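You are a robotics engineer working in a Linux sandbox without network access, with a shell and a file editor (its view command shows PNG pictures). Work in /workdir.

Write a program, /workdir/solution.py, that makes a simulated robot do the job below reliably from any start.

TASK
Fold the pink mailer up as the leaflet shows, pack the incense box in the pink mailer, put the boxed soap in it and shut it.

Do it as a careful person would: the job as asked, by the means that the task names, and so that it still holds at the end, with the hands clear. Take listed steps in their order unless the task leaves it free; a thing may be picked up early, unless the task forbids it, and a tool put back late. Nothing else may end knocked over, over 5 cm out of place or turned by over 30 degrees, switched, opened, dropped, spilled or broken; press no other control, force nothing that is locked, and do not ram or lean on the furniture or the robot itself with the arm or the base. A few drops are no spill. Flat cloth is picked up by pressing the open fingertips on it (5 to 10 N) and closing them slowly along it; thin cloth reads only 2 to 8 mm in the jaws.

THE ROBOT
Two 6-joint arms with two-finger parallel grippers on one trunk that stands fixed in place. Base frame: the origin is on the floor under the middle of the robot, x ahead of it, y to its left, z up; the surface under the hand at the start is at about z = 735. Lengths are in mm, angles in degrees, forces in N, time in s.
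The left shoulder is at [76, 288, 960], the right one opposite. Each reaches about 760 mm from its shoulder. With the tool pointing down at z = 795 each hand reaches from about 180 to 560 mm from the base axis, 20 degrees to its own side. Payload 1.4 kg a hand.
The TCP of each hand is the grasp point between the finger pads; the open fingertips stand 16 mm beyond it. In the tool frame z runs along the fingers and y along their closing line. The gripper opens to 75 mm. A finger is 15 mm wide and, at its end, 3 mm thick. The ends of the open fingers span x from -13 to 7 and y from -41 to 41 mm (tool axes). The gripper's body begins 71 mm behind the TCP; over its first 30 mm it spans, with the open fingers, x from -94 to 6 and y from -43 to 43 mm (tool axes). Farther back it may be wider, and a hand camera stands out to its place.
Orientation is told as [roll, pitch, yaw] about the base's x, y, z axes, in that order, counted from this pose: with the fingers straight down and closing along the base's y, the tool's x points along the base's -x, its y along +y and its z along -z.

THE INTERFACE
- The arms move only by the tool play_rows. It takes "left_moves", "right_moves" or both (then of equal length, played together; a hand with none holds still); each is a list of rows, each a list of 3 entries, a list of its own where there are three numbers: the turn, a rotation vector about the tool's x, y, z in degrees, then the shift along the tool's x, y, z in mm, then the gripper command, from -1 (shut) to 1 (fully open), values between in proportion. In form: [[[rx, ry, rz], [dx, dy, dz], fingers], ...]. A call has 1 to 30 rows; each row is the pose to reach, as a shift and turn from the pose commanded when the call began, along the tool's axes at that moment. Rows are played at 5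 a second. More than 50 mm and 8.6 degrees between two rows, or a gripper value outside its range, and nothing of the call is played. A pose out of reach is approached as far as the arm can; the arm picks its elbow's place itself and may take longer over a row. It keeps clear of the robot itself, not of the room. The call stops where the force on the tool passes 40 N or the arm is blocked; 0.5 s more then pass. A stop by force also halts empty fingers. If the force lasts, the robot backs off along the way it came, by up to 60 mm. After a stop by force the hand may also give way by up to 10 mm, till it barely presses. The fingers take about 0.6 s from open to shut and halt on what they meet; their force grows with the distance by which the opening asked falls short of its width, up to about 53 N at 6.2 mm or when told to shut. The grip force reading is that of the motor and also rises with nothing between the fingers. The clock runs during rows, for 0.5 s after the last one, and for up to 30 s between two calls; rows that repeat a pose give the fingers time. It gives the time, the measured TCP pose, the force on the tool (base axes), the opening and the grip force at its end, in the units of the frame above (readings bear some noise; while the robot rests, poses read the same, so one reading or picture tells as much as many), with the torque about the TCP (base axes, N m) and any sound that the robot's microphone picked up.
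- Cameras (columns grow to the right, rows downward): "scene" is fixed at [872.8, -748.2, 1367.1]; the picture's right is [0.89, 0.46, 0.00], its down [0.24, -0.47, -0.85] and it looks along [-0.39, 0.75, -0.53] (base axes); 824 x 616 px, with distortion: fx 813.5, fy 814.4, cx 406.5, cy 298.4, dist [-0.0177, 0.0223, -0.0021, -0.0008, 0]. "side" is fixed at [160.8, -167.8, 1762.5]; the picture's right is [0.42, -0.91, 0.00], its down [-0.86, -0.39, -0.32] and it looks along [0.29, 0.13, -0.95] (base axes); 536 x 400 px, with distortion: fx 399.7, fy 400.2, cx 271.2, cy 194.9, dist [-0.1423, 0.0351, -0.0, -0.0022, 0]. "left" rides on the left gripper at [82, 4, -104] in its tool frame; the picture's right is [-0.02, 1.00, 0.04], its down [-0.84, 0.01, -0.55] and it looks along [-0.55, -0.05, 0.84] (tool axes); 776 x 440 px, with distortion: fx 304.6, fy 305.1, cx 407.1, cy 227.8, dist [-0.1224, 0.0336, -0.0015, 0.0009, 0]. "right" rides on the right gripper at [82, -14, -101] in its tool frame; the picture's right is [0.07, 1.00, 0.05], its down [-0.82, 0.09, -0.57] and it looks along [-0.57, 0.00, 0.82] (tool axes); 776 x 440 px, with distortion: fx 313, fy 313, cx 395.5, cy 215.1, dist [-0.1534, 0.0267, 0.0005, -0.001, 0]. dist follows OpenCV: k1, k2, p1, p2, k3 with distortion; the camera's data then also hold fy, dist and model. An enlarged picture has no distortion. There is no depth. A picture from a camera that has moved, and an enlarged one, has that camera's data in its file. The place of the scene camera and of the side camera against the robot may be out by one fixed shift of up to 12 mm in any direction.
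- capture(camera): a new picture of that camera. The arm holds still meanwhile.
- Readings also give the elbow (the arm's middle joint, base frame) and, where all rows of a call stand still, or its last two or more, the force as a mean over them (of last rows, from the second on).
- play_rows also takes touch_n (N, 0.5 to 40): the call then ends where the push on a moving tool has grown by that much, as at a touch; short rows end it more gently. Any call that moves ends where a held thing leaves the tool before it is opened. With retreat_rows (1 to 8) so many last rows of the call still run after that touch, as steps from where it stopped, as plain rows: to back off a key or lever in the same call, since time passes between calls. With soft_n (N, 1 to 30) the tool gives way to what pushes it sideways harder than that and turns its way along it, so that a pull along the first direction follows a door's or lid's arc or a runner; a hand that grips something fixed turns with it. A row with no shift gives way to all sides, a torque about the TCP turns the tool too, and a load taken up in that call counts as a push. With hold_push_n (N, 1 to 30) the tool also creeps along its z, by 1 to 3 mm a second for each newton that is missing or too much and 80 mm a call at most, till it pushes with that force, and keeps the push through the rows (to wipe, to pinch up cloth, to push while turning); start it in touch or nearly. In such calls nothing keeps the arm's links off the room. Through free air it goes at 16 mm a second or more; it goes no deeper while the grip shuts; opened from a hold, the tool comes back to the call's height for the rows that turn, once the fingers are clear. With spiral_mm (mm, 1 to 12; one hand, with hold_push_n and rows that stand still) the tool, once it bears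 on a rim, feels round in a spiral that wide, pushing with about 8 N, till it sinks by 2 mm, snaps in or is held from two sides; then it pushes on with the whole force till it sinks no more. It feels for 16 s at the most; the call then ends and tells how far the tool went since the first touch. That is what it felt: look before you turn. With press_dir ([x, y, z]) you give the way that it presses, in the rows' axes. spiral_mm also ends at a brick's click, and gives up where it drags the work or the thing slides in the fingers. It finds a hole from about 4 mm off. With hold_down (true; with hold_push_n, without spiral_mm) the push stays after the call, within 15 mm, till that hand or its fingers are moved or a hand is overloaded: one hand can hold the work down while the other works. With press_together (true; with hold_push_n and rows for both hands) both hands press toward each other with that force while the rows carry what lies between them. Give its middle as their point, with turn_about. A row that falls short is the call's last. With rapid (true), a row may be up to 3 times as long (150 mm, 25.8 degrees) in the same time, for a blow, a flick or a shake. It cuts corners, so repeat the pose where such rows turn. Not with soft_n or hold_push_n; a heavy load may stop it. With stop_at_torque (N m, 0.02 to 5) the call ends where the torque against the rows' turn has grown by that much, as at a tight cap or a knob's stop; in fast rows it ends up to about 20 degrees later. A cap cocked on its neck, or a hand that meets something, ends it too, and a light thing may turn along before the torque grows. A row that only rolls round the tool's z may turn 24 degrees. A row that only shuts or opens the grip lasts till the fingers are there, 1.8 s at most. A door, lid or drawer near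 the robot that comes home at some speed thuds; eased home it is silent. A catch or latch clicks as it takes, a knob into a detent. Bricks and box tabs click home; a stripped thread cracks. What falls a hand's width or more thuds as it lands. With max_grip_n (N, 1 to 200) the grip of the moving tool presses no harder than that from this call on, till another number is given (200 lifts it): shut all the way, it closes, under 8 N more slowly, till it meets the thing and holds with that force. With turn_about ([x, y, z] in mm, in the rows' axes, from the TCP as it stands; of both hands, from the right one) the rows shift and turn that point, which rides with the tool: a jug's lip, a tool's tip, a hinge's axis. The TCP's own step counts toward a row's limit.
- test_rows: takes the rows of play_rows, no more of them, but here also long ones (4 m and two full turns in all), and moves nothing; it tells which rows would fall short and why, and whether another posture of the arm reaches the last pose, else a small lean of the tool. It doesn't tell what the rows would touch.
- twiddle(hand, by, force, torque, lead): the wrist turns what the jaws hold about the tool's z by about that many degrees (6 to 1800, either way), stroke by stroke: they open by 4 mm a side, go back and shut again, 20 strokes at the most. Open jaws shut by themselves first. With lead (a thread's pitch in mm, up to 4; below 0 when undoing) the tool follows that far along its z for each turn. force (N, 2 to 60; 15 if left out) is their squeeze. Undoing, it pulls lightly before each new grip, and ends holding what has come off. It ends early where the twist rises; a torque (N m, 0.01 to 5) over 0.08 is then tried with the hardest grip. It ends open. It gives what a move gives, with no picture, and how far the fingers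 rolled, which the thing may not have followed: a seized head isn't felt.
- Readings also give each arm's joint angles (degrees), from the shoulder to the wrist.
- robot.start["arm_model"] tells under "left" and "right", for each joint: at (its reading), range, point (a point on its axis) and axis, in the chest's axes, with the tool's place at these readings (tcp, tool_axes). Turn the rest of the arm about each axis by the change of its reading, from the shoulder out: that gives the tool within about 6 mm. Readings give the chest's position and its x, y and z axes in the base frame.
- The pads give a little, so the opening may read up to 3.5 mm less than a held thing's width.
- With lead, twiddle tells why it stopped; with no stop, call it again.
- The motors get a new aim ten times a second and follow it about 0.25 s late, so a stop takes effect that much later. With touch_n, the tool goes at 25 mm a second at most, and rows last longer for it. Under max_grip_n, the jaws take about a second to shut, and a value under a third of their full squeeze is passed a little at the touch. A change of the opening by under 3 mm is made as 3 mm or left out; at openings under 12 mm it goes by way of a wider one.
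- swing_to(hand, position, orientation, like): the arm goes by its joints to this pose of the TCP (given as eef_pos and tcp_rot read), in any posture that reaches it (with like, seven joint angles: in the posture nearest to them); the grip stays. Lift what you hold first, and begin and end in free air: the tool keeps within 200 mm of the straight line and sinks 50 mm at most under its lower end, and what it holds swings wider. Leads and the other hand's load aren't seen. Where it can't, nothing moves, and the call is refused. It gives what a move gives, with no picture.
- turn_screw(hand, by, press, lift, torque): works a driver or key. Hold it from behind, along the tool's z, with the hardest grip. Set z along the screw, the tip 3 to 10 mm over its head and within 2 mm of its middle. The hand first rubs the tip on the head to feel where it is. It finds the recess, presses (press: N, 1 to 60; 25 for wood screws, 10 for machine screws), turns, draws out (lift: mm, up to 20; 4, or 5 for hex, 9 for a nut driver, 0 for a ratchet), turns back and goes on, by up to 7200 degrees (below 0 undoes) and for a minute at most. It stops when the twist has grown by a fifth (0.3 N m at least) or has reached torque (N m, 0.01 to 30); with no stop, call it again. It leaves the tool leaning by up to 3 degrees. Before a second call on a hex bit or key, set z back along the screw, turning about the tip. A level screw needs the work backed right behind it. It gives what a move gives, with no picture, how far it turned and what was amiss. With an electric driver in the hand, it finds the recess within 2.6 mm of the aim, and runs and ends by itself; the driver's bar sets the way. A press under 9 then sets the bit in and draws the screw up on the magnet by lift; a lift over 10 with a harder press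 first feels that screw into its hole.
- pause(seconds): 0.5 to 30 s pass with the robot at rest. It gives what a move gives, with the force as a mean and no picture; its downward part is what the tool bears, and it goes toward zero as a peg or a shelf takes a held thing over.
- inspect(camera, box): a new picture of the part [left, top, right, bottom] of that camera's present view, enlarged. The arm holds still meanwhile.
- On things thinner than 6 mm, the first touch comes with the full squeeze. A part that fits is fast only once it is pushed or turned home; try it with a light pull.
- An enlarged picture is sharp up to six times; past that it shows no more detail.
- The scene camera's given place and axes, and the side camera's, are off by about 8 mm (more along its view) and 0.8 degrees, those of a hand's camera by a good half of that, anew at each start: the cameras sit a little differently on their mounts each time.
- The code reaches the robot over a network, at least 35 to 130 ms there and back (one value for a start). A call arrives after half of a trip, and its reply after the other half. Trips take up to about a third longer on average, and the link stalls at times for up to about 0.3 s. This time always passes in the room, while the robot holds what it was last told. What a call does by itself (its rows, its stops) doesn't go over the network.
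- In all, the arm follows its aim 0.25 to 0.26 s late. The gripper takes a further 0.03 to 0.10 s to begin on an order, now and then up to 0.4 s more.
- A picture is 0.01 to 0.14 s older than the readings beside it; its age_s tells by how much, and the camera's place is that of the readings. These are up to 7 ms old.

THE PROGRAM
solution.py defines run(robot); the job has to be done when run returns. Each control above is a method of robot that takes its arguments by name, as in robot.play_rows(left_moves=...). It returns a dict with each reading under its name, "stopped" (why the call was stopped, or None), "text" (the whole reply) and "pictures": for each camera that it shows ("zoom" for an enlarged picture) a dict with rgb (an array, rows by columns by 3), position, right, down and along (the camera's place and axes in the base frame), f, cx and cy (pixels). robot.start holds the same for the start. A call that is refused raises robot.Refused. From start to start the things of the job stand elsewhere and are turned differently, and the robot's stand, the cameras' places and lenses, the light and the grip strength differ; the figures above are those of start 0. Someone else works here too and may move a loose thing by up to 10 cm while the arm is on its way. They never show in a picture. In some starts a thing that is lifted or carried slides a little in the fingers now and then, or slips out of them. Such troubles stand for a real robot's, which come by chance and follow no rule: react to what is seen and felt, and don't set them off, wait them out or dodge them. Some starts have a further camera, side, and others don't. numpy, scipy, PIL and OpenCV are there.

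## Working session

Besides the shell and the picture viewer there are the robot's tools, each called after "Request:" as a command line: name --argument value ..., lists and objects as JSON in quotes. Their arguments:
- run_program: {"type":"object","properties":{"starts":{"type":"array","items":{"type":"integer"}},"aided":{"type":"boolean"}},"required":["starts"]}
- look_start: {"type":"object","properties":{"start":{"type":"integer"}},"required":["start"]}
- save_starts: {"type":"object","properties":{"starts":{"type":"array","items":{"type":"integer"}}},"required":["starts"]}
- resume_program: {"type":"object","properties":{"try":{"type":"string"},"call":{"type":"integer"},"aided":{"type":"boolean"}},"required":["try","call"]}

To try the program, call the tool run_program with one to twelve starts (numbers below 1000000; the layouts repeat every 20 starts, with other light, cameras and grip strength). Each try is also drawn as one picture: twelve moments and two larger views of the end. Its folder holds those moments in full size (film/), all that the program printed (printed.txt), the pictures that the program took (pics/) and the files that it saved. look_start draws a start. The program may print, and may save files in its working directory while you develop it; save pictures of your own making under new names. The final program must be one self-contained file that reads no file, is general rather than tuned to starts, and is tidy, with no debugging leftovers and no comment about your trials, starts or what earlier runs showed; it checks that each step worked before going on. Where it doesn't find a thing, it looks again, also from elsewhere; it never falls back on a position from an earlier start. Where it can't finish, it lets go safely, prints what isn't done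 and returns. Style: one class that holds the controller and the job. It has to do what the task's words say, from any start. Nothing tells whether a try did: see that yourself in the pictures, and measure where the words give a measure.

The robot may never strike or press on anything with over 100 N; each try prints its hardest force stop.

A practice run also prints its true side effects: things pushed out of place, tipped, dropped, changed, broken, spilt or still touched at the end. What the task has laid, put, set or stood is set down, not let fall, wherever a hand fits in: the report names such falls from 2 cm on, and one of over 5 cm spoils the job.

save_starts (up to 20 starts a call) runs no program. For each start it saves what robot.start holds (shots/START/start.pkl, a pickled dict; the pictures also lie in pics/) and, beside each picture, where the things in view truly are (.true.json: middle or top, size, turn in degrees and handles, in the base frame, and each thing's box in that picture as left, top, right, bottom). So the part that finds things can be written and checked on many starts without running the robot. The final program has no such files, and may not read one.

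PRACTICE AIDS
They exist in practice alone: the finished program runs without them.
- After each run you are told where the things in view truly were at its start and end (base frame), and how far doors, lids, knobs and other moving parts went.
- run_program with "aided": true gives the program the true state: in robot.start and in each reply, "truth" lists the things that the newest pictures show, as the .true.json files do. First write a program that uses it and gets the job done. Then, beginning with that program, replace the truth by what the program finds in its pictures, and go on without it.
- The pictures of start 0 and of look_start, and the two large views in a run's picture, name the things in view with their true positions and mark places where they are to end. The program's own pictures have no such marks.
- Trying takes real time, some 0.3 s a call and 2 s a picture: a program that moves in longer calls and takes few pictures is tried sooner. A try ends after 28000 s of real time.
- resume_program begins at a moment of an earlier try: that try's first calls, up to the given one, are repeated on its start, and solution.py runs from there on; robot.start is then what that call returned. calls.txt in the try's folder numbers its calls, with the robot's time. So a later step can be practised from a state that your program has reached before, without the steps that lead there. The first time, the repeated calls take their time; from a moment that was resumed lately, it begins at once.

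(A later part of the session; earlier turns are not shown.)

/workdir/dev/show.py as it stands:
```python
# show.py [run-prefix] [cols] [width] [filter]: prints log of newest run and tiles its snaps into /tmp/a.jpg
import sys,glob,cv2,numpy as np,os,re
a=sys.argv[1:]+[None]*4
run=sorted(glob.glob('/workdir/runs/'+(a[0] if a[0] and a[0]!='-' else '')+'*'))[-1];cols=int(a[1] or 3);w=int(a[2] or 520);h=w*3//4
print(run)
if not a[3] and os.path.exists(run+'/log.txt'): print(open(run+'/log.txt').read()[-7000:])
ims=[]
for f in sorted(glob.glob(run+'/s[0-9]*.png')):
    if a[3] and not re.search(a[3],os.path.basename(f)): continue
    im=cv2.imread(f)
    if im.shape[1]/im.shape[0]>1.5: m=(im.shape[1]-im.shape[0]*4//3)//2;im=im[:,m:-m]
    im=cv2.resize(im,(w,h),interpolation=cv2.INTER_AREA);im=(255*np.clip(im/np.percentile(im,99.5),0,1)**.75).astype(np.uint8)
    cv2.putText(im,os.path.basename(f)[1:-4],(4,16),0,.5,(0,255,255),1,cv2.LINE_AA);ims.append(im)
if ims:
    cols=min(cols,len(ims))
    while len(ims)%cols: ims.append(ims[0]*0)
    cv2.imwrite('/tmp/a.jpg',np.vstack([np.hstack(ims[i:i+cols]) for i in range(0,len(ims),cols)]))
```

Request:
resume_program --try "008_start14" --call 89 --aided true

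```text
start 14: the program ran to its end; ended at 172 s after 46 calls; force stops 0; side effects: none; picture: runs/025_start14/film.png
truly, at the start (base frame, mm): pink mailer middle [419.0, -46.0, 745.0], turned -113.0 degrees; incense box middle [421.0, 310.0, 753.0], turned -90.0 degrees; pink mailer inside top [422.0, -47.0, 747.0], turned -113.0 degrees; boxed soap middle [439.0, -341.0, 754.0], turned -99.0 degrees; pink mailer left front ear middle [383.0, 96.0, 745.0], turned to -0.0 degrees (shut 90.0, open 0.0); pink mailer front wall middle [336.0, -10.0, 745.0], turned to 0.0 degrees (shut 90.0, open 0.0); pink mailer left outer wall middle [468.0, 69.0, 745.0], turned to -0.0 degrees (shut 90.0, open 0.0); pink mailer left wall top middle [482.0, 101.0, 745.0], turned to 0.0 degrees (shut 90.0, open 0.0); pink mailer left inner wall middle [496.0, 133.0, 745.0], turned to 0.0 degrees (shut 90.0, open 0.0); pink mailer right front ear middle [291.0, -117.0, 745.0], turned to -0.0 degrees (shut 90.0, open 0.0); pink mailer left back ear middle [547.0, 26.0, 745.0], turned to 0.0 degrees (shut 90.0, open 0.0); pink mailer back wall middle [502.0, -82.0, 745.0], turned to -0.0 degrees (shut 90.0, open 0.0); pink mailer right outer wall middle [369.0, -160.0, 745.0], turned to -0.0 degrees (shut 90.0, open 0.0); pressing board middle [466.0, 69.0, 638.0], turned -89.0 degrees; pink mailer right wall top middle [355.0, -192.0, 745.0], turned to 0.0 degrees (shut 90.0, open 0.0); pink mailer right back ear middle [454.0, -188.0, 745.0], turned to 0.0 degrees (shut 90.0, open 0.0)
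truly, at the end (base frame, mm): pink mailer middle [389.0, -2.0, 745.0], turned -95.0 degrees; incense box middle [421.0, 310.0, 753.0], turned -90.0 degrees; pink mailer inside top [393.0, -2.0, 747.0], turned -95.0 degrees; boxed soap middle [439.0, -341.0, 754.0], turned -99.0 degrees; pink mailer front wall middle [299.0, 6.0, 745.0], turned to 0.0 degrees (shut 90.0, open 0.0); pink mailer right front ear middle [291.0, -110.0, 745.0], turned to 0.5 degrees (shut 90.0, open 0.0); pink mailer right outer wall middle [379.0, -126.0, 745.0], turned to 0.2 degrees (shut 90.0, open 0.0); pink mailer left front ear middle [310.0, 121.0, 745.0], turned to 0.3 degrees (shut 90.0, open 0.0); pink mailer right wall top middle [376.0, -161.0, 745.0], turned to -0.1 degrees (shut 90.0, open 0.0); pink mailer left outer wall middle [400.0, 123.0, 745.0], turned to 0.1 degrees (shut 90.0, open 0.0); pink mailer back wall middle [480.0, -9.0, 745.0], turned to -0.0 degrees (shut 90.0, open 0.0); pink mailer right inner wall middle [373.0, -195.0, 745.0], turned to -0.1 degrees (shut 90.0, open 0.0); pink mailer right back ear middle [469.0, -125.0, 745.0], turned to 0.2 degrees (shut 90.0, open 0.0); pink mailer left wall top middle [402.0, 158.0, 745.0], turned to 0.0 degrees (shut 90.0, open 0.0); pink mailer left back ear middle [488.0, 107.0, 745.0], turned to 0.1 degrees (shut 90.0, open 0.0); pink mailer left inner wall middle [405.0, 192.0, 745.0], turned to -0.0 degrees (shut 90.0, open 0.0)
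truly, parts that move: pink mailer left front ear turns from 90 (shut) to 0 (open) degrees: -0 at the start, -0 to 0.3 on the way, 0.3 at the end; pink mailer front wall turns from 90 (shut) to 0 (open) degrees: 0 at the start, 0 to 8.1 on the way, 0 at the end; pink mailer left outer wall turns from 90 (shut) to 0 (open) degrees: -0 at the start, -0 to 0.3 on the way, 0.1 at the end; pink mailer left wall top turns from 90 (shut) to 0 (open) degrees: 0 at the start, 0 to 0 on the way, 0 at the end; pink mailer left inner wall turns from 90 (shut) to 0 (open) degrees: 0 at the start, 0 to 0 on the way, -0 at the end; pink mailer right front ear turns from 90 (shut) to 0 (open) degrees: -0 at the start, -0 to 0.5 on the way, 0.5 at the end; pink mailer left back ear turns from 90 (shut) to 0 (open) degrees: 0 at the start, 0 to 0.1 on the way, 0.1 at the end; pink mailer back wall turns from 90 (shut) to 0 (open) degrees: -0 at the start, -0 to -0 on the way, -0 at the end
```

```bash
cd /workdir && python3 dev/show.py - 3
```

```text
/workdir/runs/025_start14
== mark over call 96 t 120.2
over [384, -1, 745] y-95 t0 | R 30.3,-89.5,8.8 e 0.3,-0.0,-0.3 F 1,-0,-0 w75.0
   tips [-127.     7.9] [-52.    9.7] 0.0
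down | R 28.8,-92.4,-0.6 e -1.2,-2.9,-0.7 F 1,-0,14 w75.0
   tips [-129.9   -1. ] [-54.9  -0.1] 0.0
shut [386, -1, 745] y-95 t0 | R 29.8,-90.8,0.1 e -0.2,-6.8,-0.2 F -0,-1,12 w60.7
   tips [-121.2   -0.1] [-60.5   0.3] 3.0
a8 | R 29.7,-90.0,4.0 e -0.3,-5.2,-0.5 F 2,-2,10 w60.1
   tips [-119.7    8. ] [-60.2   0. ] 0.0
a16 | R 29.3,-88.2,8.4 e -0.7,-4.2,-0.2 F 1,-2,12 w59.8
   tips [-117.    16.4] [-59.4   0.3] 0.0
a24 | R 29.1,-86.1,12.4 e -0.9,-3.4,-0.2 F 2,-3,12 w59.6
   tips [-113.3   24.3] [-58.8   0.4] 0.1
a32 [387, -1, 745] y-95 t0 | R 29.2,-83.6,15.9 e -0.8,-2.8,-0.4 F 2,-3,12 w59.6
   tips [-109.1   31.3] [-58.1   0.5] 0.1
a40 | R 29.1,-79.7,19.2 e -0.9,-1.3,-0.6 F -3,-0,11 w59.4
   tips [-102.8   37.8] [-56.6   0.5] 0.0
rel! [386, -2, 745] y-95 t0 | R 29.6,-89.5,61.5 e -0.4,1.0,-0.5 F -0,0,0 w75.0
over | R 27.5,-86.9,10.6 e -2.5,2.6,1.4 F 2,-1,0 w75.0
   tips [-124.4    9.5] [-49.4  11.6] 0.1
down | R 28.8,-89.7,-1.1 e -1.2,-0.2,-1.3 F -0,0,19 w75.0
   tips [-127.2   -1.7] [-52.2  -0.6] 0.0
shut [387, -2, 745] y-95 t0
   tips [-120.2   -1.3] [-58.3  -0.9] 10.0
a8 F:8 | R 29.0,-88.7,3.5 e -1.0,-3.9,-1.0 F 1,-3,16 w61.5
   tips [-119.2    7.3] [-58.2  -0.3] 7.2
a16 F:0 | R 28.8,-86.3,7.7 e -1.2,-2.3,-0.9 F 2,-3,16 w59.8
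   tips [-115.2   15.5] [-57.4  -0. ] 0.0
a24 | R 28.2,-84.3,11.6 e -1.8,-1.6,-1.0 F 1,-3,15 w59.8
   tips [-111.8   23.2] [-56.7  -0.1] 0.0
a32 | R 28.4,-80.8,15.0 e -1.6,0.0,-1.3 F 2,-4,15 w59.6
   tips [-106.5   30.1] [-55.1  -0.1] 0.0
a40 | R 28.5,-77.2,17.6 e -1.5,1.2,-2.1 F 2,-4,16 w59.4
   tips [-100.6   36. ] [-53.9  -0.7] 0.1
rel! | R 27.9,-89.4,62.5 e -2.1,1.1,0.5 F -2,2,-0 w72.9
over | R 30.3,-89.0,9.6 e 0.3,0.5,0.4 F 1,-0,0 w72.9
   tips [-125.5    8.6] [-52.6  10.6] 0.1
down | R 31.7,-92.4,-0.4 e 1.7,-2.9,-0.5 F 1,1,12 w72.9
   tips [-128.8   -0.9] [-55.9   0.1] 0.3
shut [389, -2, 745] y-95 t0 | R 31.2,-90.2,0.6 e 1.2,-8.7,0.2 F -0,-1,12 w54.8
   tips [-117.6    0.7] [-62.8   0.4] 1.5
a8 | R 31.0,-89.4,4.6 e 1.0,-7.1,0.4 F 0,-1,12 w54.4
   tips [-116.4    8.4] [-62.5   0.9] 0.1
a16 | R 30.7,-88.0,8.1 e 0.7,-6.4,0.1 F 1,-2,10 w54.2
   tips [-114.    15.5] [-61.9   0.7] 0.1
a24 | R 30.6,-86.0,12.2 e 0.6,-5.6,0.6 F 1,-2,8 w54.2
   tips [-110.8   23.1] [-61.2   1.3] 0.1
a32 | R 30.6,-83.5,14.5 e 0.6,-4.9,-0.6 F 1,-3,10 w54.2
   tips [-106.7   28.5] [-60.3   0.5] 0.0
a40 | R 30.4,-80.1,17.8 e 0.4,-3.7,-0.3 F 1,-2,10 w54.0
   tips [-101.1   34.9] [-59.2   0.8] 0.0
rel! | R 29.1,-92.8,63.6 e -0.9,-2.3,1.6 F -1,2,0 w75.0
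== mark set call 135 t 171.5
real time 83 calls 135
```

```bash
cd /workdir; ls; ls dev; wc -l dev/*.py
```

```text
dev
pics
runs
shots
solution.py
start0
base0.py
build.py
cal0.py
cal1.py
cal2.py
cam.py
dry.py
e.py
fit0.py
harness.py
lib.py
p1_geom.py
p2_vision.py
p3_ctrl.py
p4_job.py
shapes.py
show.py
   25 dev/base0.py
    9 dev/build.py
   41 dev/cal0.py
   41 dev/cal1.py
   28 dev/cal2.py
   11 dev/cam.py
   62 dev/dry.py
   17 dev/e.py
   59 dev/fit0.py
   72 dev/harness.py
    5 dev/lib.py
  203 dev/p1_geom.py
  131 dev/p2_vision.py
  266 dev/p3_ctrl.py
  167 dev/p4_job.py
   34 dev/shapes.py
   17 dev/show.py
 1188 total
```

```bash
cd /workdir/dev; cat p1_geom.py p3_ctrl.py
```

```text
"""Folds the pink mailer, packs the incense box and the soap, and shuts the lid.

Lengths are in mm, angles in degrees. The table frame is the base frame, levelled, with z = 0
on the table top. The mailer's frame has its origin under the middle of its floor, u to its
right and v towards the lid. A hand's pose is a 4 x 4 matrix at the ends of its fingers.
"""
from types import SimpleNamespace

import cv2
import numpy as np
from scipy.ndimage import gaussian_filter1d
from scipy.spatial.transform import Rotation

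HANDS = ("left", "right")
SIDE = {"left": -1, "right": 1}
OTHER = {"left": "right", "right": "left"}


# ---------------------------------------------------------------- rigid motions

def turn(vector):
    """The rotation matrix of a rotation vector."""
    return cv2.Rodrigues(np.radians(np.asarray(vector, float)))[0]


def turn_vector(matrix):
    return Rotation.from_matrix(matrix[:3, :3]).as_rotvec(degrees=True)


def frame(position=(0, 0, 0), axes=np.eye(3)):
    pose = np.eye(4)
    pose[:3, :3], pose[:3, 3] = axes, position
    return pose


def about(point, vector):
    """The motion that turns by a rotation vector about a point."""
    axes = turn(vector)
    return frame(point - axes @ point, axes)


def on_table(x, y, yaw):
    return frame((x, y, 0), turn((0, 0, yaw)))


def heading(pose):
    return np.degrees(np.arctan2(pose[1, 0], pose[0, 0]))


def inverse(pose):
    return frame(-pose[:3, 3] @ pose[:3, :3], pose[:3, :3].T)


def carry(pose, points):
    return np.asarray(points, float) @ pose[:3, :3].T + pose[:3, 3]


def difference(goal, pose):
    """The shift and the turn that lead from pose to goal."""
    return np.r_[goal[:3, 3] - pose[:3, 3], turn_vector(goal[:3, :3] @ pose[:3, :3].T)]


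def nudged(pose, step):
    return frame(pose[:3, 3] + step[:3], turn(step[3:]) @ pose[:3, :3])


def sin(angle):
    return np.sin(np.radians(angle))


def cos(angle):
    return np.cos(np.radians(angle))


def wrapped(angle, period=360):
    return (angle + period / 2) % period - period / 2


def solve(residuals, start, spread, scale, rounds=3, centre=None):
    """Robust Gauss-Newton fit, with a prior of the given spread round centre."""
    x = np.array(start, float)
    centre = x.copy() if centre is None else centre
    prior = np.asarray(spread, float) ** -2.0
    for _ in range(rounds):
        r = residuals(x)
        slope = np.array([(residuals(x + 0.01 * e) - r) / 0.01 for e in np.eye(len(x))]).T
        step = np.zeros(len(x))
        for width in (4, 2, 1, 1):
            weighted = slope.T / (1 + ((r + slope @ step) / (scale * width)) ** 2)
            step = -np.linalg.solve(weighted @ slope + np.diag(prior),
                                    weighted @ r + prior * (x - centre))
        x += step
    return x


# ---------------------------------------------------------------- the arms

JOINTS = [0, 1, 3, 4, 5, 6]
DOWN = np.diag([-1.0, 1.0, -1.0])
FINGER_END = frame((0, 0, 14.5))
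OPENING = 75.0
FRICTION_LAG = np.array([0.19, 0.35, 0.25, 0.25, 0.25, 0.23])
STIFFNESS = np.radians([80.0, 80.0, 80.0, 10.0, 10.0, 10.0])
GIVE = np.array([0.1, 0.08, 0.05, 0.3, 0.3, 0.3])


def chain(model, angles):
    """The TCP's pose in the chest's frame, with each joint's axis and a point on it."""
    axes, shift = np.eye(3), np.zeros(3)
    directions, points = np.empty((6, 3)), np.empty((6, 3))
    for j in range(6):
        directions[j], points[j] = axes @ model.axis[j], axes @ model.point[j] + shift
        axes = axes @ turn(model.axis[j] * (angles[j] - model.at[j]))
        shift = points[j] - axes @ model.point[j]
    return frame(shift, axes) @ model.tool, directions, points


def jacobian(point, directions, points):
    """Shift of a point and turn of the tool for each degree of each joint."""
    return np.r_[np.radians(np.cross(directions, point - points)).T, directions.T]


def weight_torques(tool, directions, points):
    """A rough figure of the torque (N m) that the arm's own weight puts on each joint."""
    centres = np.array([points[0], (points[1] + points[2]) / 2, (points[2] + points[3]) / 2,
                        points[4], points[5], carry(tool, (-44, 0, -90))])
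    weights = 9.81e-3 * np.array([0, 1.3, 1.0, 0.45, 0.35, 0.7])[:, None]
    moment = (np.cumsum((weights * centres)[::-1], 0) - np.cumsum(weights[::-1], 0) * points[::-1])[::-1]
    return directions[:, 1] * moment[:, 0] - directions[:, 0] * moment[:, 1]


# ---------------------------------------------------------------- the mailer

CARD = 3.0
YIELD = 20.0
BLANK_EDGES = [
    [(12, -121.7), (90, -121.7)],
    [(92, -120), (120, -118), (145.3, -104.3), (145.3, -66)],
    [(147, -60.7), (156, -60.7)],
    [(158, -56.8), (224.5, -53.5), (224.5, -43)],
    [(224.5, -19), (224.5, 19)],
    [(224.5, 43), (224.5, 53.5), (158, 56.8)],
    [(156, 60.7), (147, 60.7)],
    [(145.3, 66), (145.3, 104.3), (120, 118), (92, 120)],
    [(90, 125.6), (100, 130), (113, 140.7), (126, 156), (136.1, 173), (136.1, 211), (83, 229.8)],
    [(77.6, 238), (77.6, 271), (75, 281), (67, 290), (56, 292.7), (0, 292.7)],
]
SLOT_EDGES = [[(84.9, v), (84.9, v + 24.5), (89.3, v + 24.5), (89.3, v), (84.9, v)] for v in (-43.5, 19)]


def edge_points(lines, gap=3.0):
    """Points along the right half's edges and their mirror images, with outward normals."""
    points, normals = [], []
    for line in lines:
        for a, b in zip(np.array(line[:-1], float), np.array(line[1:], float)):
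            length = np.linalg.norm(b - a)
            count = max(1, int(length / gap))
            for t in (np.arange(count) + 0.5) / count:
                points.append([*(a + t * (b - a)), CARD])
                normals.append([(b[1] - a[1]) / length, (a[0] - b[0]) / length, 0])
    flip = np.array([-1, 1, 1])
    return np.r_[points, points * flip], np.r_[normals, normals * flip]



def panel_table():
    """For each panel: its parent, a point and the axis of its crease, and its outline when flat."""
    def both(half):
        return half + [(-u, v) for u, v in half[::-1]]

    panels = {"floor": (None, (0, 0), (0, 0), both([(93.3, -59), (93.3, 59)])),
              "front": ("floor", (0, -59), (-1, 0), both([(90, -121.7), (90, -59)])),
              "back": ("floor", (0, 59), (1, 0), both([(90, 59), (90, 122)])),
              "lid": ("back", (0, 122), (1, 0), both([(82.3, 122), (82.3, 236.8)])),
              "tuck": ("lid", (0, 236.8), (1, 0), both([(77.6, 236.8), (77.6, 271), (75, 281), (67, 290), (56, 292.7)]))}
    ear = [(90, 61.5), (145.3, 61.5), (145.3, 104.3), (120, 118), (90, 120)]
    wing = [(82.3, 124), (90, 125.6), (100, 130), (113, 140.7), (126, 156), (136.1, 173), (136.1, 211), (82.3, 230)]
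    for hand, s in SIDE.items():
        for name, parent, outline in [
                ("front ear", "front", [(u, -v) for u, v in ear[::-1]]), ("back ear", "back", ear), ("wing", "lid", wing),
                ("outer", "floor", [(93.3, -60.7), (156.2, -60.7), (156.2, 60.7), (93.3, 60.7)]),
                ("top", hand + " outer", [(156.2, -57), (163, -57), (163, 57), (156.2, 57)]),
                ("inner", hand + " top", [(163, -56.6), (224.5, -53.5), (224.5, 53.5), (163, 56.6)])]:
            panels[f"{hand} {name}"] = (parent, (s * outline[0][0], 0), (0, -s), [(s * u, v) for u, v in outline[::s]])
    return {name: SimpleNamespace(parent=parent, point=np.array([*point, CARD / 2]), axis=np.array([*axis, 0.0]),
                                  outline=np.c_[outline, np.full(len(outline), CARD / 2)])
            for name, (parent, point, axis, outline) in panels.items()}


PANELS = panel_table()


def sided(hand, name):
    return name if name in PANELS else f"{hand} {name}"


def panel_pose(name, folds):
    """The motion that takes a panel from the flat blank to its place at these fold angles."""
    panel = PANELS[name]
    own = about(panel.point, panel.axis * folds.get(name, 0))
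    return own if panel.parent is None else panel_pose(panel.parent, folds) @ own


# ---------------------------------------------------------------- the job

def hand_pose(position, yaw=0.0, lean=(0.0, 0.0)):
    """Fingers down at a position, the gripper's nose towards yaw, its body leaning by (x, y)."""
    return frame(position, turn((-lean[1], lean[0], 0)) @ turn((0, 0, yaw)) @ DOWN)


def stop(pose, opening=None, push=(0, 0, 0), offset=0.0):
    """A point of a hand's way: pose, opening, and the force to press with, offset along the jaws."""
    return SimpleNamespace(pose=pose, opening=opening, push=np.array(push, float), offset=offset)


class Packer:
    """Controls the two arms and does the job."""

    def __init__(self, robot):
        self.robot = robot
        self.reading = robot.start
        self.chest = frame(robot.start["chest position"])
        self.levelling = np.array([0.0, -0.75, 0.0])
        self.arms = {hand: self.new_arm(hand) for hand in HANDS}
        self.fixed = {name: frame((0, 0, -735)) @ told_pose(picture)
                      for name, picture in robot.start["pictures"].items() if name not in HANDS}
        self.lenses = dict(robot.start["pictures"])
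        self.mailer, self.folds = None, {}
        for hand in HANDS:
            self.adopt_reading(hand)

    # ------------------------------------------------------------ where the arms are

    def new_arm(self, hand):
        told = self.reading["arm_model"][hand]
        model = SimpleNamespace(tool=frame(told["tcp"], Rotation.from_matrix(np.transpose(told["tool_axes"])).as_matrix()),
                                **{key: np.array(told[key], float)[JOINTS] for key in ("at", "range", "point", "axis")})
        camera = inverse(self.read_tcp(hand) @ FINGER_END) @ told_pose(self.reading["pictures"][hand])
        return SimpleNamespace(model=model, camera=camera, offsets=np.zeros(6), give=GIVE, trim=np.zeros(6),
                               way=np.zeros(6), opening=OPENING, push=np.zeros(3))

    def read_tcp(self, hand):
        axes = Rotation.from_euler("xyz", self.reading[hand + "_tcp_rot"], degrees=True).as_matrix()
        return frame(self.reading[hand + "_eef_pos"], axes @ DOWN)

    def read_angles(self, hand):
        """The joints' angles, sharpened by the finer position reading, less the first joint's play."""
        arm = self.arms[hand]
        angles = np.array(self.reading[hand + "_joint angles"])[JOINTS]
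        tool, directions, points = chain(arm.model, angles)
        miss = difference(inverse(self.chest) @ self.read_tcp(hand), tool)[:3]
        angles += np.linalg.lstsq(jacobian(tool[:3, 3], directions, points)[:3], miss, rcond=None)[0]
        angles[0] -= 0.13 * arm.way[0]
        return angles

    def true_chain(self, hand, angles):
        """The hand's true pose in the table frame at these angles, and its Jacobian."""
        arm = self.arms[hand]
        sag = arm.give * weight_torques(*chain(arm.model, angles))
        tool, directions, points = chain(arm.model, angles + arm.offsets + sag)
        level = (frame((0, 0, self.levelling[2] - 735)) @ about(np.array([400, 0, 735]), [*self.levelling[:2], 0])
                 @ self.chest)
        pose = level @ tool @ FINGER_END
        return pose, jacobian(pose[:3, 3], directions @ level[:3, :3].T, carry(level, points))

    def where(self, hand):
        return self.true_chain(hand, self.read_angles(hand))[0]

    def angles_for(self, hand, pose, angles):
        """Joint angles for a pose; at a joint's end the hand's turn gives way before its place."""
        low, high = self.arms[hand].model.range.T + [[2, 2, 16, 3, 3, 2], [-2, -2, -2, -3, -3, -2]]
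        weights = np.array([1, 1, 1, 0.4, 0.4, 0.4])
        angles = np.clip(angles, low, high)
        for _ in range(25):
            reached, slope = self.true_chain(hand, angles)
            miss, free = difference(pose, reached) * weights, np.ones(6)
            for _ in range(3):
                usable = slope * weights[:, None] * free
                step = np.linalg.solve(usable.T @ usable + 1e-3 * np.eye(6), usable.T @ miss)
                free[((angles <= low) & (step < 0)) | ((angles >= high) & (step > 0))] = 0
            angles = np.clip(angles + step / max(1, np.abs(step).max() / 10), low, high)
            if np.abs(step).max() < 0.05:
                break
        return angles, slope

    def adopt_reading(self, hand):
        """Takes the hand's present pose for its command, as the robot does after a stop."""
        arm = self.arms[hand]
        arm.command, arm.angles, arm.goal = self.read_tcp(hand), self.read_angles(hand), self.where(hand)
        arm.push = np.zeros(3)

    # ------------------------------------------------------------ moving

    def command_for(self, hand, point):
        """The TCP command that brings the soft, sticky arm to a point of its way."""
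        arm = self.arms[hand]
        angles, slope = self.angles_for(hand, point.pose, arm.angles)
        arm.way = np.clip(arm.way + (angles - arm.angles) / 0.1, -1, 1)
        arm.angles, arm.goal, arm.opening, arm.push = angles, point.pose, point.opening, point.push
        torque = np.cross(point.offset * point.pose[:3, 1], point.push)
        strain = (np.degrees(point.push @ slope[:3]) + torque @ slope[3:]) / 1000 / STIFFNESS
        lag = FRICTION_LAG + [0.13, 0, 0, 0, 0, 0]
        arm.aim = np.clip(angles + arm.trim + lag * arm.way + strain, *(arm.model.range.T + [[0.5], [-0.5]]))
        return self.chest @ chain(arm.model, arm.aim)[0]

    def move(self, speed=30.0, **ways):
        """Takes the hands through their stops together, at most speed mm a row."""
        ways = {hand: way if isinstance(way, list) else [way] for hand, way in ways.items()}
        commands = {hand: [] for hand in ways}
        for k in range(max(map(len, ways.values()))):
            legs = {}
            for hand, way in ways.items():
                arm, end = self.arms[hand], way[min(k, len(way) - 1)]
                legs[hand] = (stop(arm.goal, arm.opening, arm.push), end, difference(end.pose, arm.goal))
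            count = 1 + int(max(max(np.linalg.norm(step[:3]) / speed, np.linalg.norm(step[3:]) / min(7, speed),
                                    np.linalg.norm(end.push - begin.push) / 3) for begin, end, step in legs.values()))
            for hand, (begin, end, step) in legs.items():
                opening = begin.opening if end.opening is None else end.opening
                for t in np.arange(1, count + 1) / count:
                    point = stop(nudged(begin.pose, t * step), begin.opening + t * (opening - begin.opening),
                                 begin.push + t * (end.push - begin.push), end.offset)
                    commands[hand].append((self.command_for(hand, point), point.opening))
        return self.play(commands)

    def play(self, commands):
        """Plays TCP commands as rows. False if the robot stopped on the way."""
        queue, last = [], {hand: self.arms[hand].command for hand in commands}
        for entries in zip(*commands.values()):
            steps = {hand: difference(pose, last[hand]) for hand, (pose, _) in zip(commands, entries)}
            count = 1 + int(max(max(np.linalg.norm(s[:3]) / 48, np.linalg.norm(s[3:]) / 8) for s in steps.values()))
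            for t in np.arange(1, count + 1) / count:
                queue.append({hand: (nudged(last[hand], t * steps[hand]), opening)
                              for hand, (_, opening) in zip(commands, entries)})
            last = {hand: pose for hand, (pose, _) in queue[-1].items()}
        for first in range(0, len(queue), 20):
            rows = {hand + "_moves": [] for hand in commands}
            for hand in commands:
                back = inverse(self.arms[hand].command)
                for entry in queue[first:first + 20]:
                    self.arms[hand].command, opening = entry[hand]
                    step = back @ self.arms[hand].command
                    rows[hand + "_moves"].append([turn_vector(step).tolist(), step[:3, 3].tolist(),
                                                  float(np.clip(2 * opening / OPENING - 1, -1, 1))])
            self.reading = self.robot.play_rows(**rows)
            if self.reading["stopped"] or any("out of reach" in key for key in self.reading):
                for hand in commands:
                    self.adopt_reading(hand)
                    self.anchor(hand)
                return False
        return True

    def go(self, hand, way, speed=30.0):
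        return self.move(speed, **{hand: way})

    def settle(self, *hands, within=0.6, rounds=4):
        """Trims the commands of hands that are in free air till they stand at their goals."""
        for _ in range(rounds):
            ways = {}
            for hand in hands:
                arm = self.arms[hand]
                if np.linalg.norm(difference(arm.goal, self.where(hand))[:3]) > within:
                    short = np.clip(arm.angles - self.read_angles(hand), -2.5, 2.5)
                    short[np.abs(short) < 0.04] = 0
                    arm.trim = np.clip(arm.trim + 0.9 * short, -4, 4)
                    arm.way = np.where(short, np.sign(short), arm.way)
                    ways[hand] = [stop(arm.goal)] * 2
            if not ways:
                break
            self.move(**ways)

    def parking(self, hand):
        return hand_pose((300, -SIDE[hand] * 330, 200))

    def anchor(self, hand):
        """Gives the present command anew as an absolute pose, so that it is known exactly."""
        command = self.arms[hand].command
        angles = Rotation.from_matrix(command[:3, :3] @ DOWN).as_euler("xyz", degrees=True)
        self.reading = self.robot.swing_to(hand=hand, position=command[:3, 3].tolist(), orientation=angles.tolist())

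    def park(self, *hands):
        self.move(45, **{hand: stop(self.parking(hand)) for hand in hands})

    # ------------------------------------------------------------ calibration on the flat blank

    def capture(self, camera):
        return self.robot.capture(camera=camera)["pictures"][camera]

    def camera_pose(self, camera):
        return self.where(camera) @ self.arms[camera].camera if camera in HANDS else self.fixed[camera]

    def zoom(self, camera, points):
        """An enlarged picture of some points from a fixed camera, and the turn of its view."""
        lens = self.lenses[camera]
        size = np.array(lens["rgb"].shape[1::-1])
        pixels = project(lens, self.fixed[camera], points)
        half = size * np.clip(np.max(np.ptp(pixels, axis=0) / size), 0.17, 0.98) / 2
        middle = np.clip((pixels.min(0) + pixels.max(0)) / 2, half, size - half)
        box = [int(v) for v in np.r_[middle - half, middle + half]]
        picture = self.robot.inspect(camera=camera, box=box)["pictures"]["zoom"]
        return picture, self.fixed[camera] @ inverse(told_pose(lens)) @ told_pose(picture)

    def find_blank(self):
        """The flat blank's rough place, from every camera that shows it."""
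        found = []
        for camera, picture in self.lenses.items():
            pose = self.camera_pose(camera)
            score, place = search_blank(picture, pose)
            found.append((score, place))
        self.mailer = max(found, key=lambda f: f[0])[1]

    def blank_view(self, hand):
        """The hand camera's pose in the blank's frame, with the joint angles and the picture."""
        picture, camera = self.capture(hand), self.camera_pose(hand)
        seen, agreeing = fit_flat_blank(picture, inverse(self.mailer) @ camera)
        if agreeing < 200:
            seen, agreeing = max((seen, agreeing), fit_flat_blank(picture, inverse(search_blank(picture, camera)[1]) @ camera),
                                 key=lambda fit: fit[1])
        return SimpleNamespace(hand=hand, angles=self.read_angles(hand), camera=seen, good=agreeing > 130, picture=picture,
                               agreeing=agreeing)

    def calibrate(self):
        """Finds the joints' errors, the cameras' places and the table from views of the flat blank."""
        views, apexes = [], {}
        x, y = np.clip(self.mailer[:2, 3], (330, -50), (370, 50))
        for hand in HANDS:
            s = SIDE[hand]
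            for dx, out, z, yaw, lean in [(-20, 70, 150, 0, (0, 0)), (20, 120, 70, -40, (-15, 0)),
                                          (-70, 20, 60, -10, (0, 30)), (40, -20, 70, 30, (-25, 20)),
                                          (0, 60, 60, 60, (5, 0)), (30, 150, 80, 100, (0, 25)),
                                          (-60, 90, 60, 50, (-25, 0))]:
                self.go(hand, stop(hand_pose((x + dx, y - s * out, z), s * yaw, (lean[0], -s * lean[1]))), 45)
                self.settle(hand, within=0, rounds=1)
                views.append(self.blank_view(hand))
            self.go(hand, [stop(frame((0, 0, 80)) @ self.arms[hand].goal), stop(self.parking(hand))], 45)
            light = np.mean([view.picture["rgb"].sum(2) for view in views if view.hand == hand], 0).astype(np.float32)
            guesses = project(self.lenses[hand], FINGER_END @ self.arms[hand].camera, APEXES)
            apexes[hand] = [find_apex(light, guess) for guess in guesses]
        self.note("views", [view.agreeing for view in views], apexes)
        self.fit_arms([view for view in views if view.good], apexes)
        outline = carry(self.mailer, edge_points(BLANK_EDGES, 20)[0] * 1.2)
        for camera, pose in self.fixed.items():
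            picture, view = self.zoom(camera, outline)
            seen, agreeing = fit_flat_blank(picture, inverse(search_blank(picture, view)[1]) @ view, (15, 8, 5, 3, 3))
            self.fixed[camera] = self.mailer @ seen @ inverse(view) @ pose
            self.note(camera, agreeing, difference(self.fixed[camera], pose))

    def fit_arms(self, views, apexes):
        cameras = {hand: self.arms[hand].camera for hand in HANDS}

        def misses(x):
            self.levelling, self.mailer = x[:3], on_table(*x[3:6])
            result = []
            for hand, part in zip(HANDS, x[6:].reshape(2, 18)):
                arm = self.arms[hand]
                arm.offsets, arm.give, arm.camera = part[:6], part[6:12], nudged(cameras[hand], part[12:])
                pixels = project(self.lenses[hand], FINGER_END @ arm.camera, APEXES)
                result += [(pixel - apex) / 0.4 for pixel, apex in zip(pixels, apexes[hand]) if apex is not None]
            for view in views:
                seen = self.mailer @ view.camera @ inverse(self.arms[view.hand].camera)
                result.append(difference(seen, self.true_chain(view.hand, view.angles)[0]) / np.repeat([0.45, 0.12], 3))
            return np.concatenate(result)

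        start = np.r_[self.levelling, self.mailer[:2, 3], heading(self.mailer), np.tile(np.r_[[0] * 6, GIVE, [0] * 6], 2)]
        spread = np.r_[0.3, 0.5, 10, 50, 50, 10,
                       np.tile(np.repeat([0.7, 2.0, 0.06, 0.25, 3.5, 0.5], 3), 2)]
        best = solve(misses, start, spread, 30.0, rounds=2)
        best = solve(misses, best, spread, 2.5, rounds=2, centre=start)
        self.note("calibration", np.sqrt(np.mean(misses(best) ** 2)), best.round(2).tolist())
```

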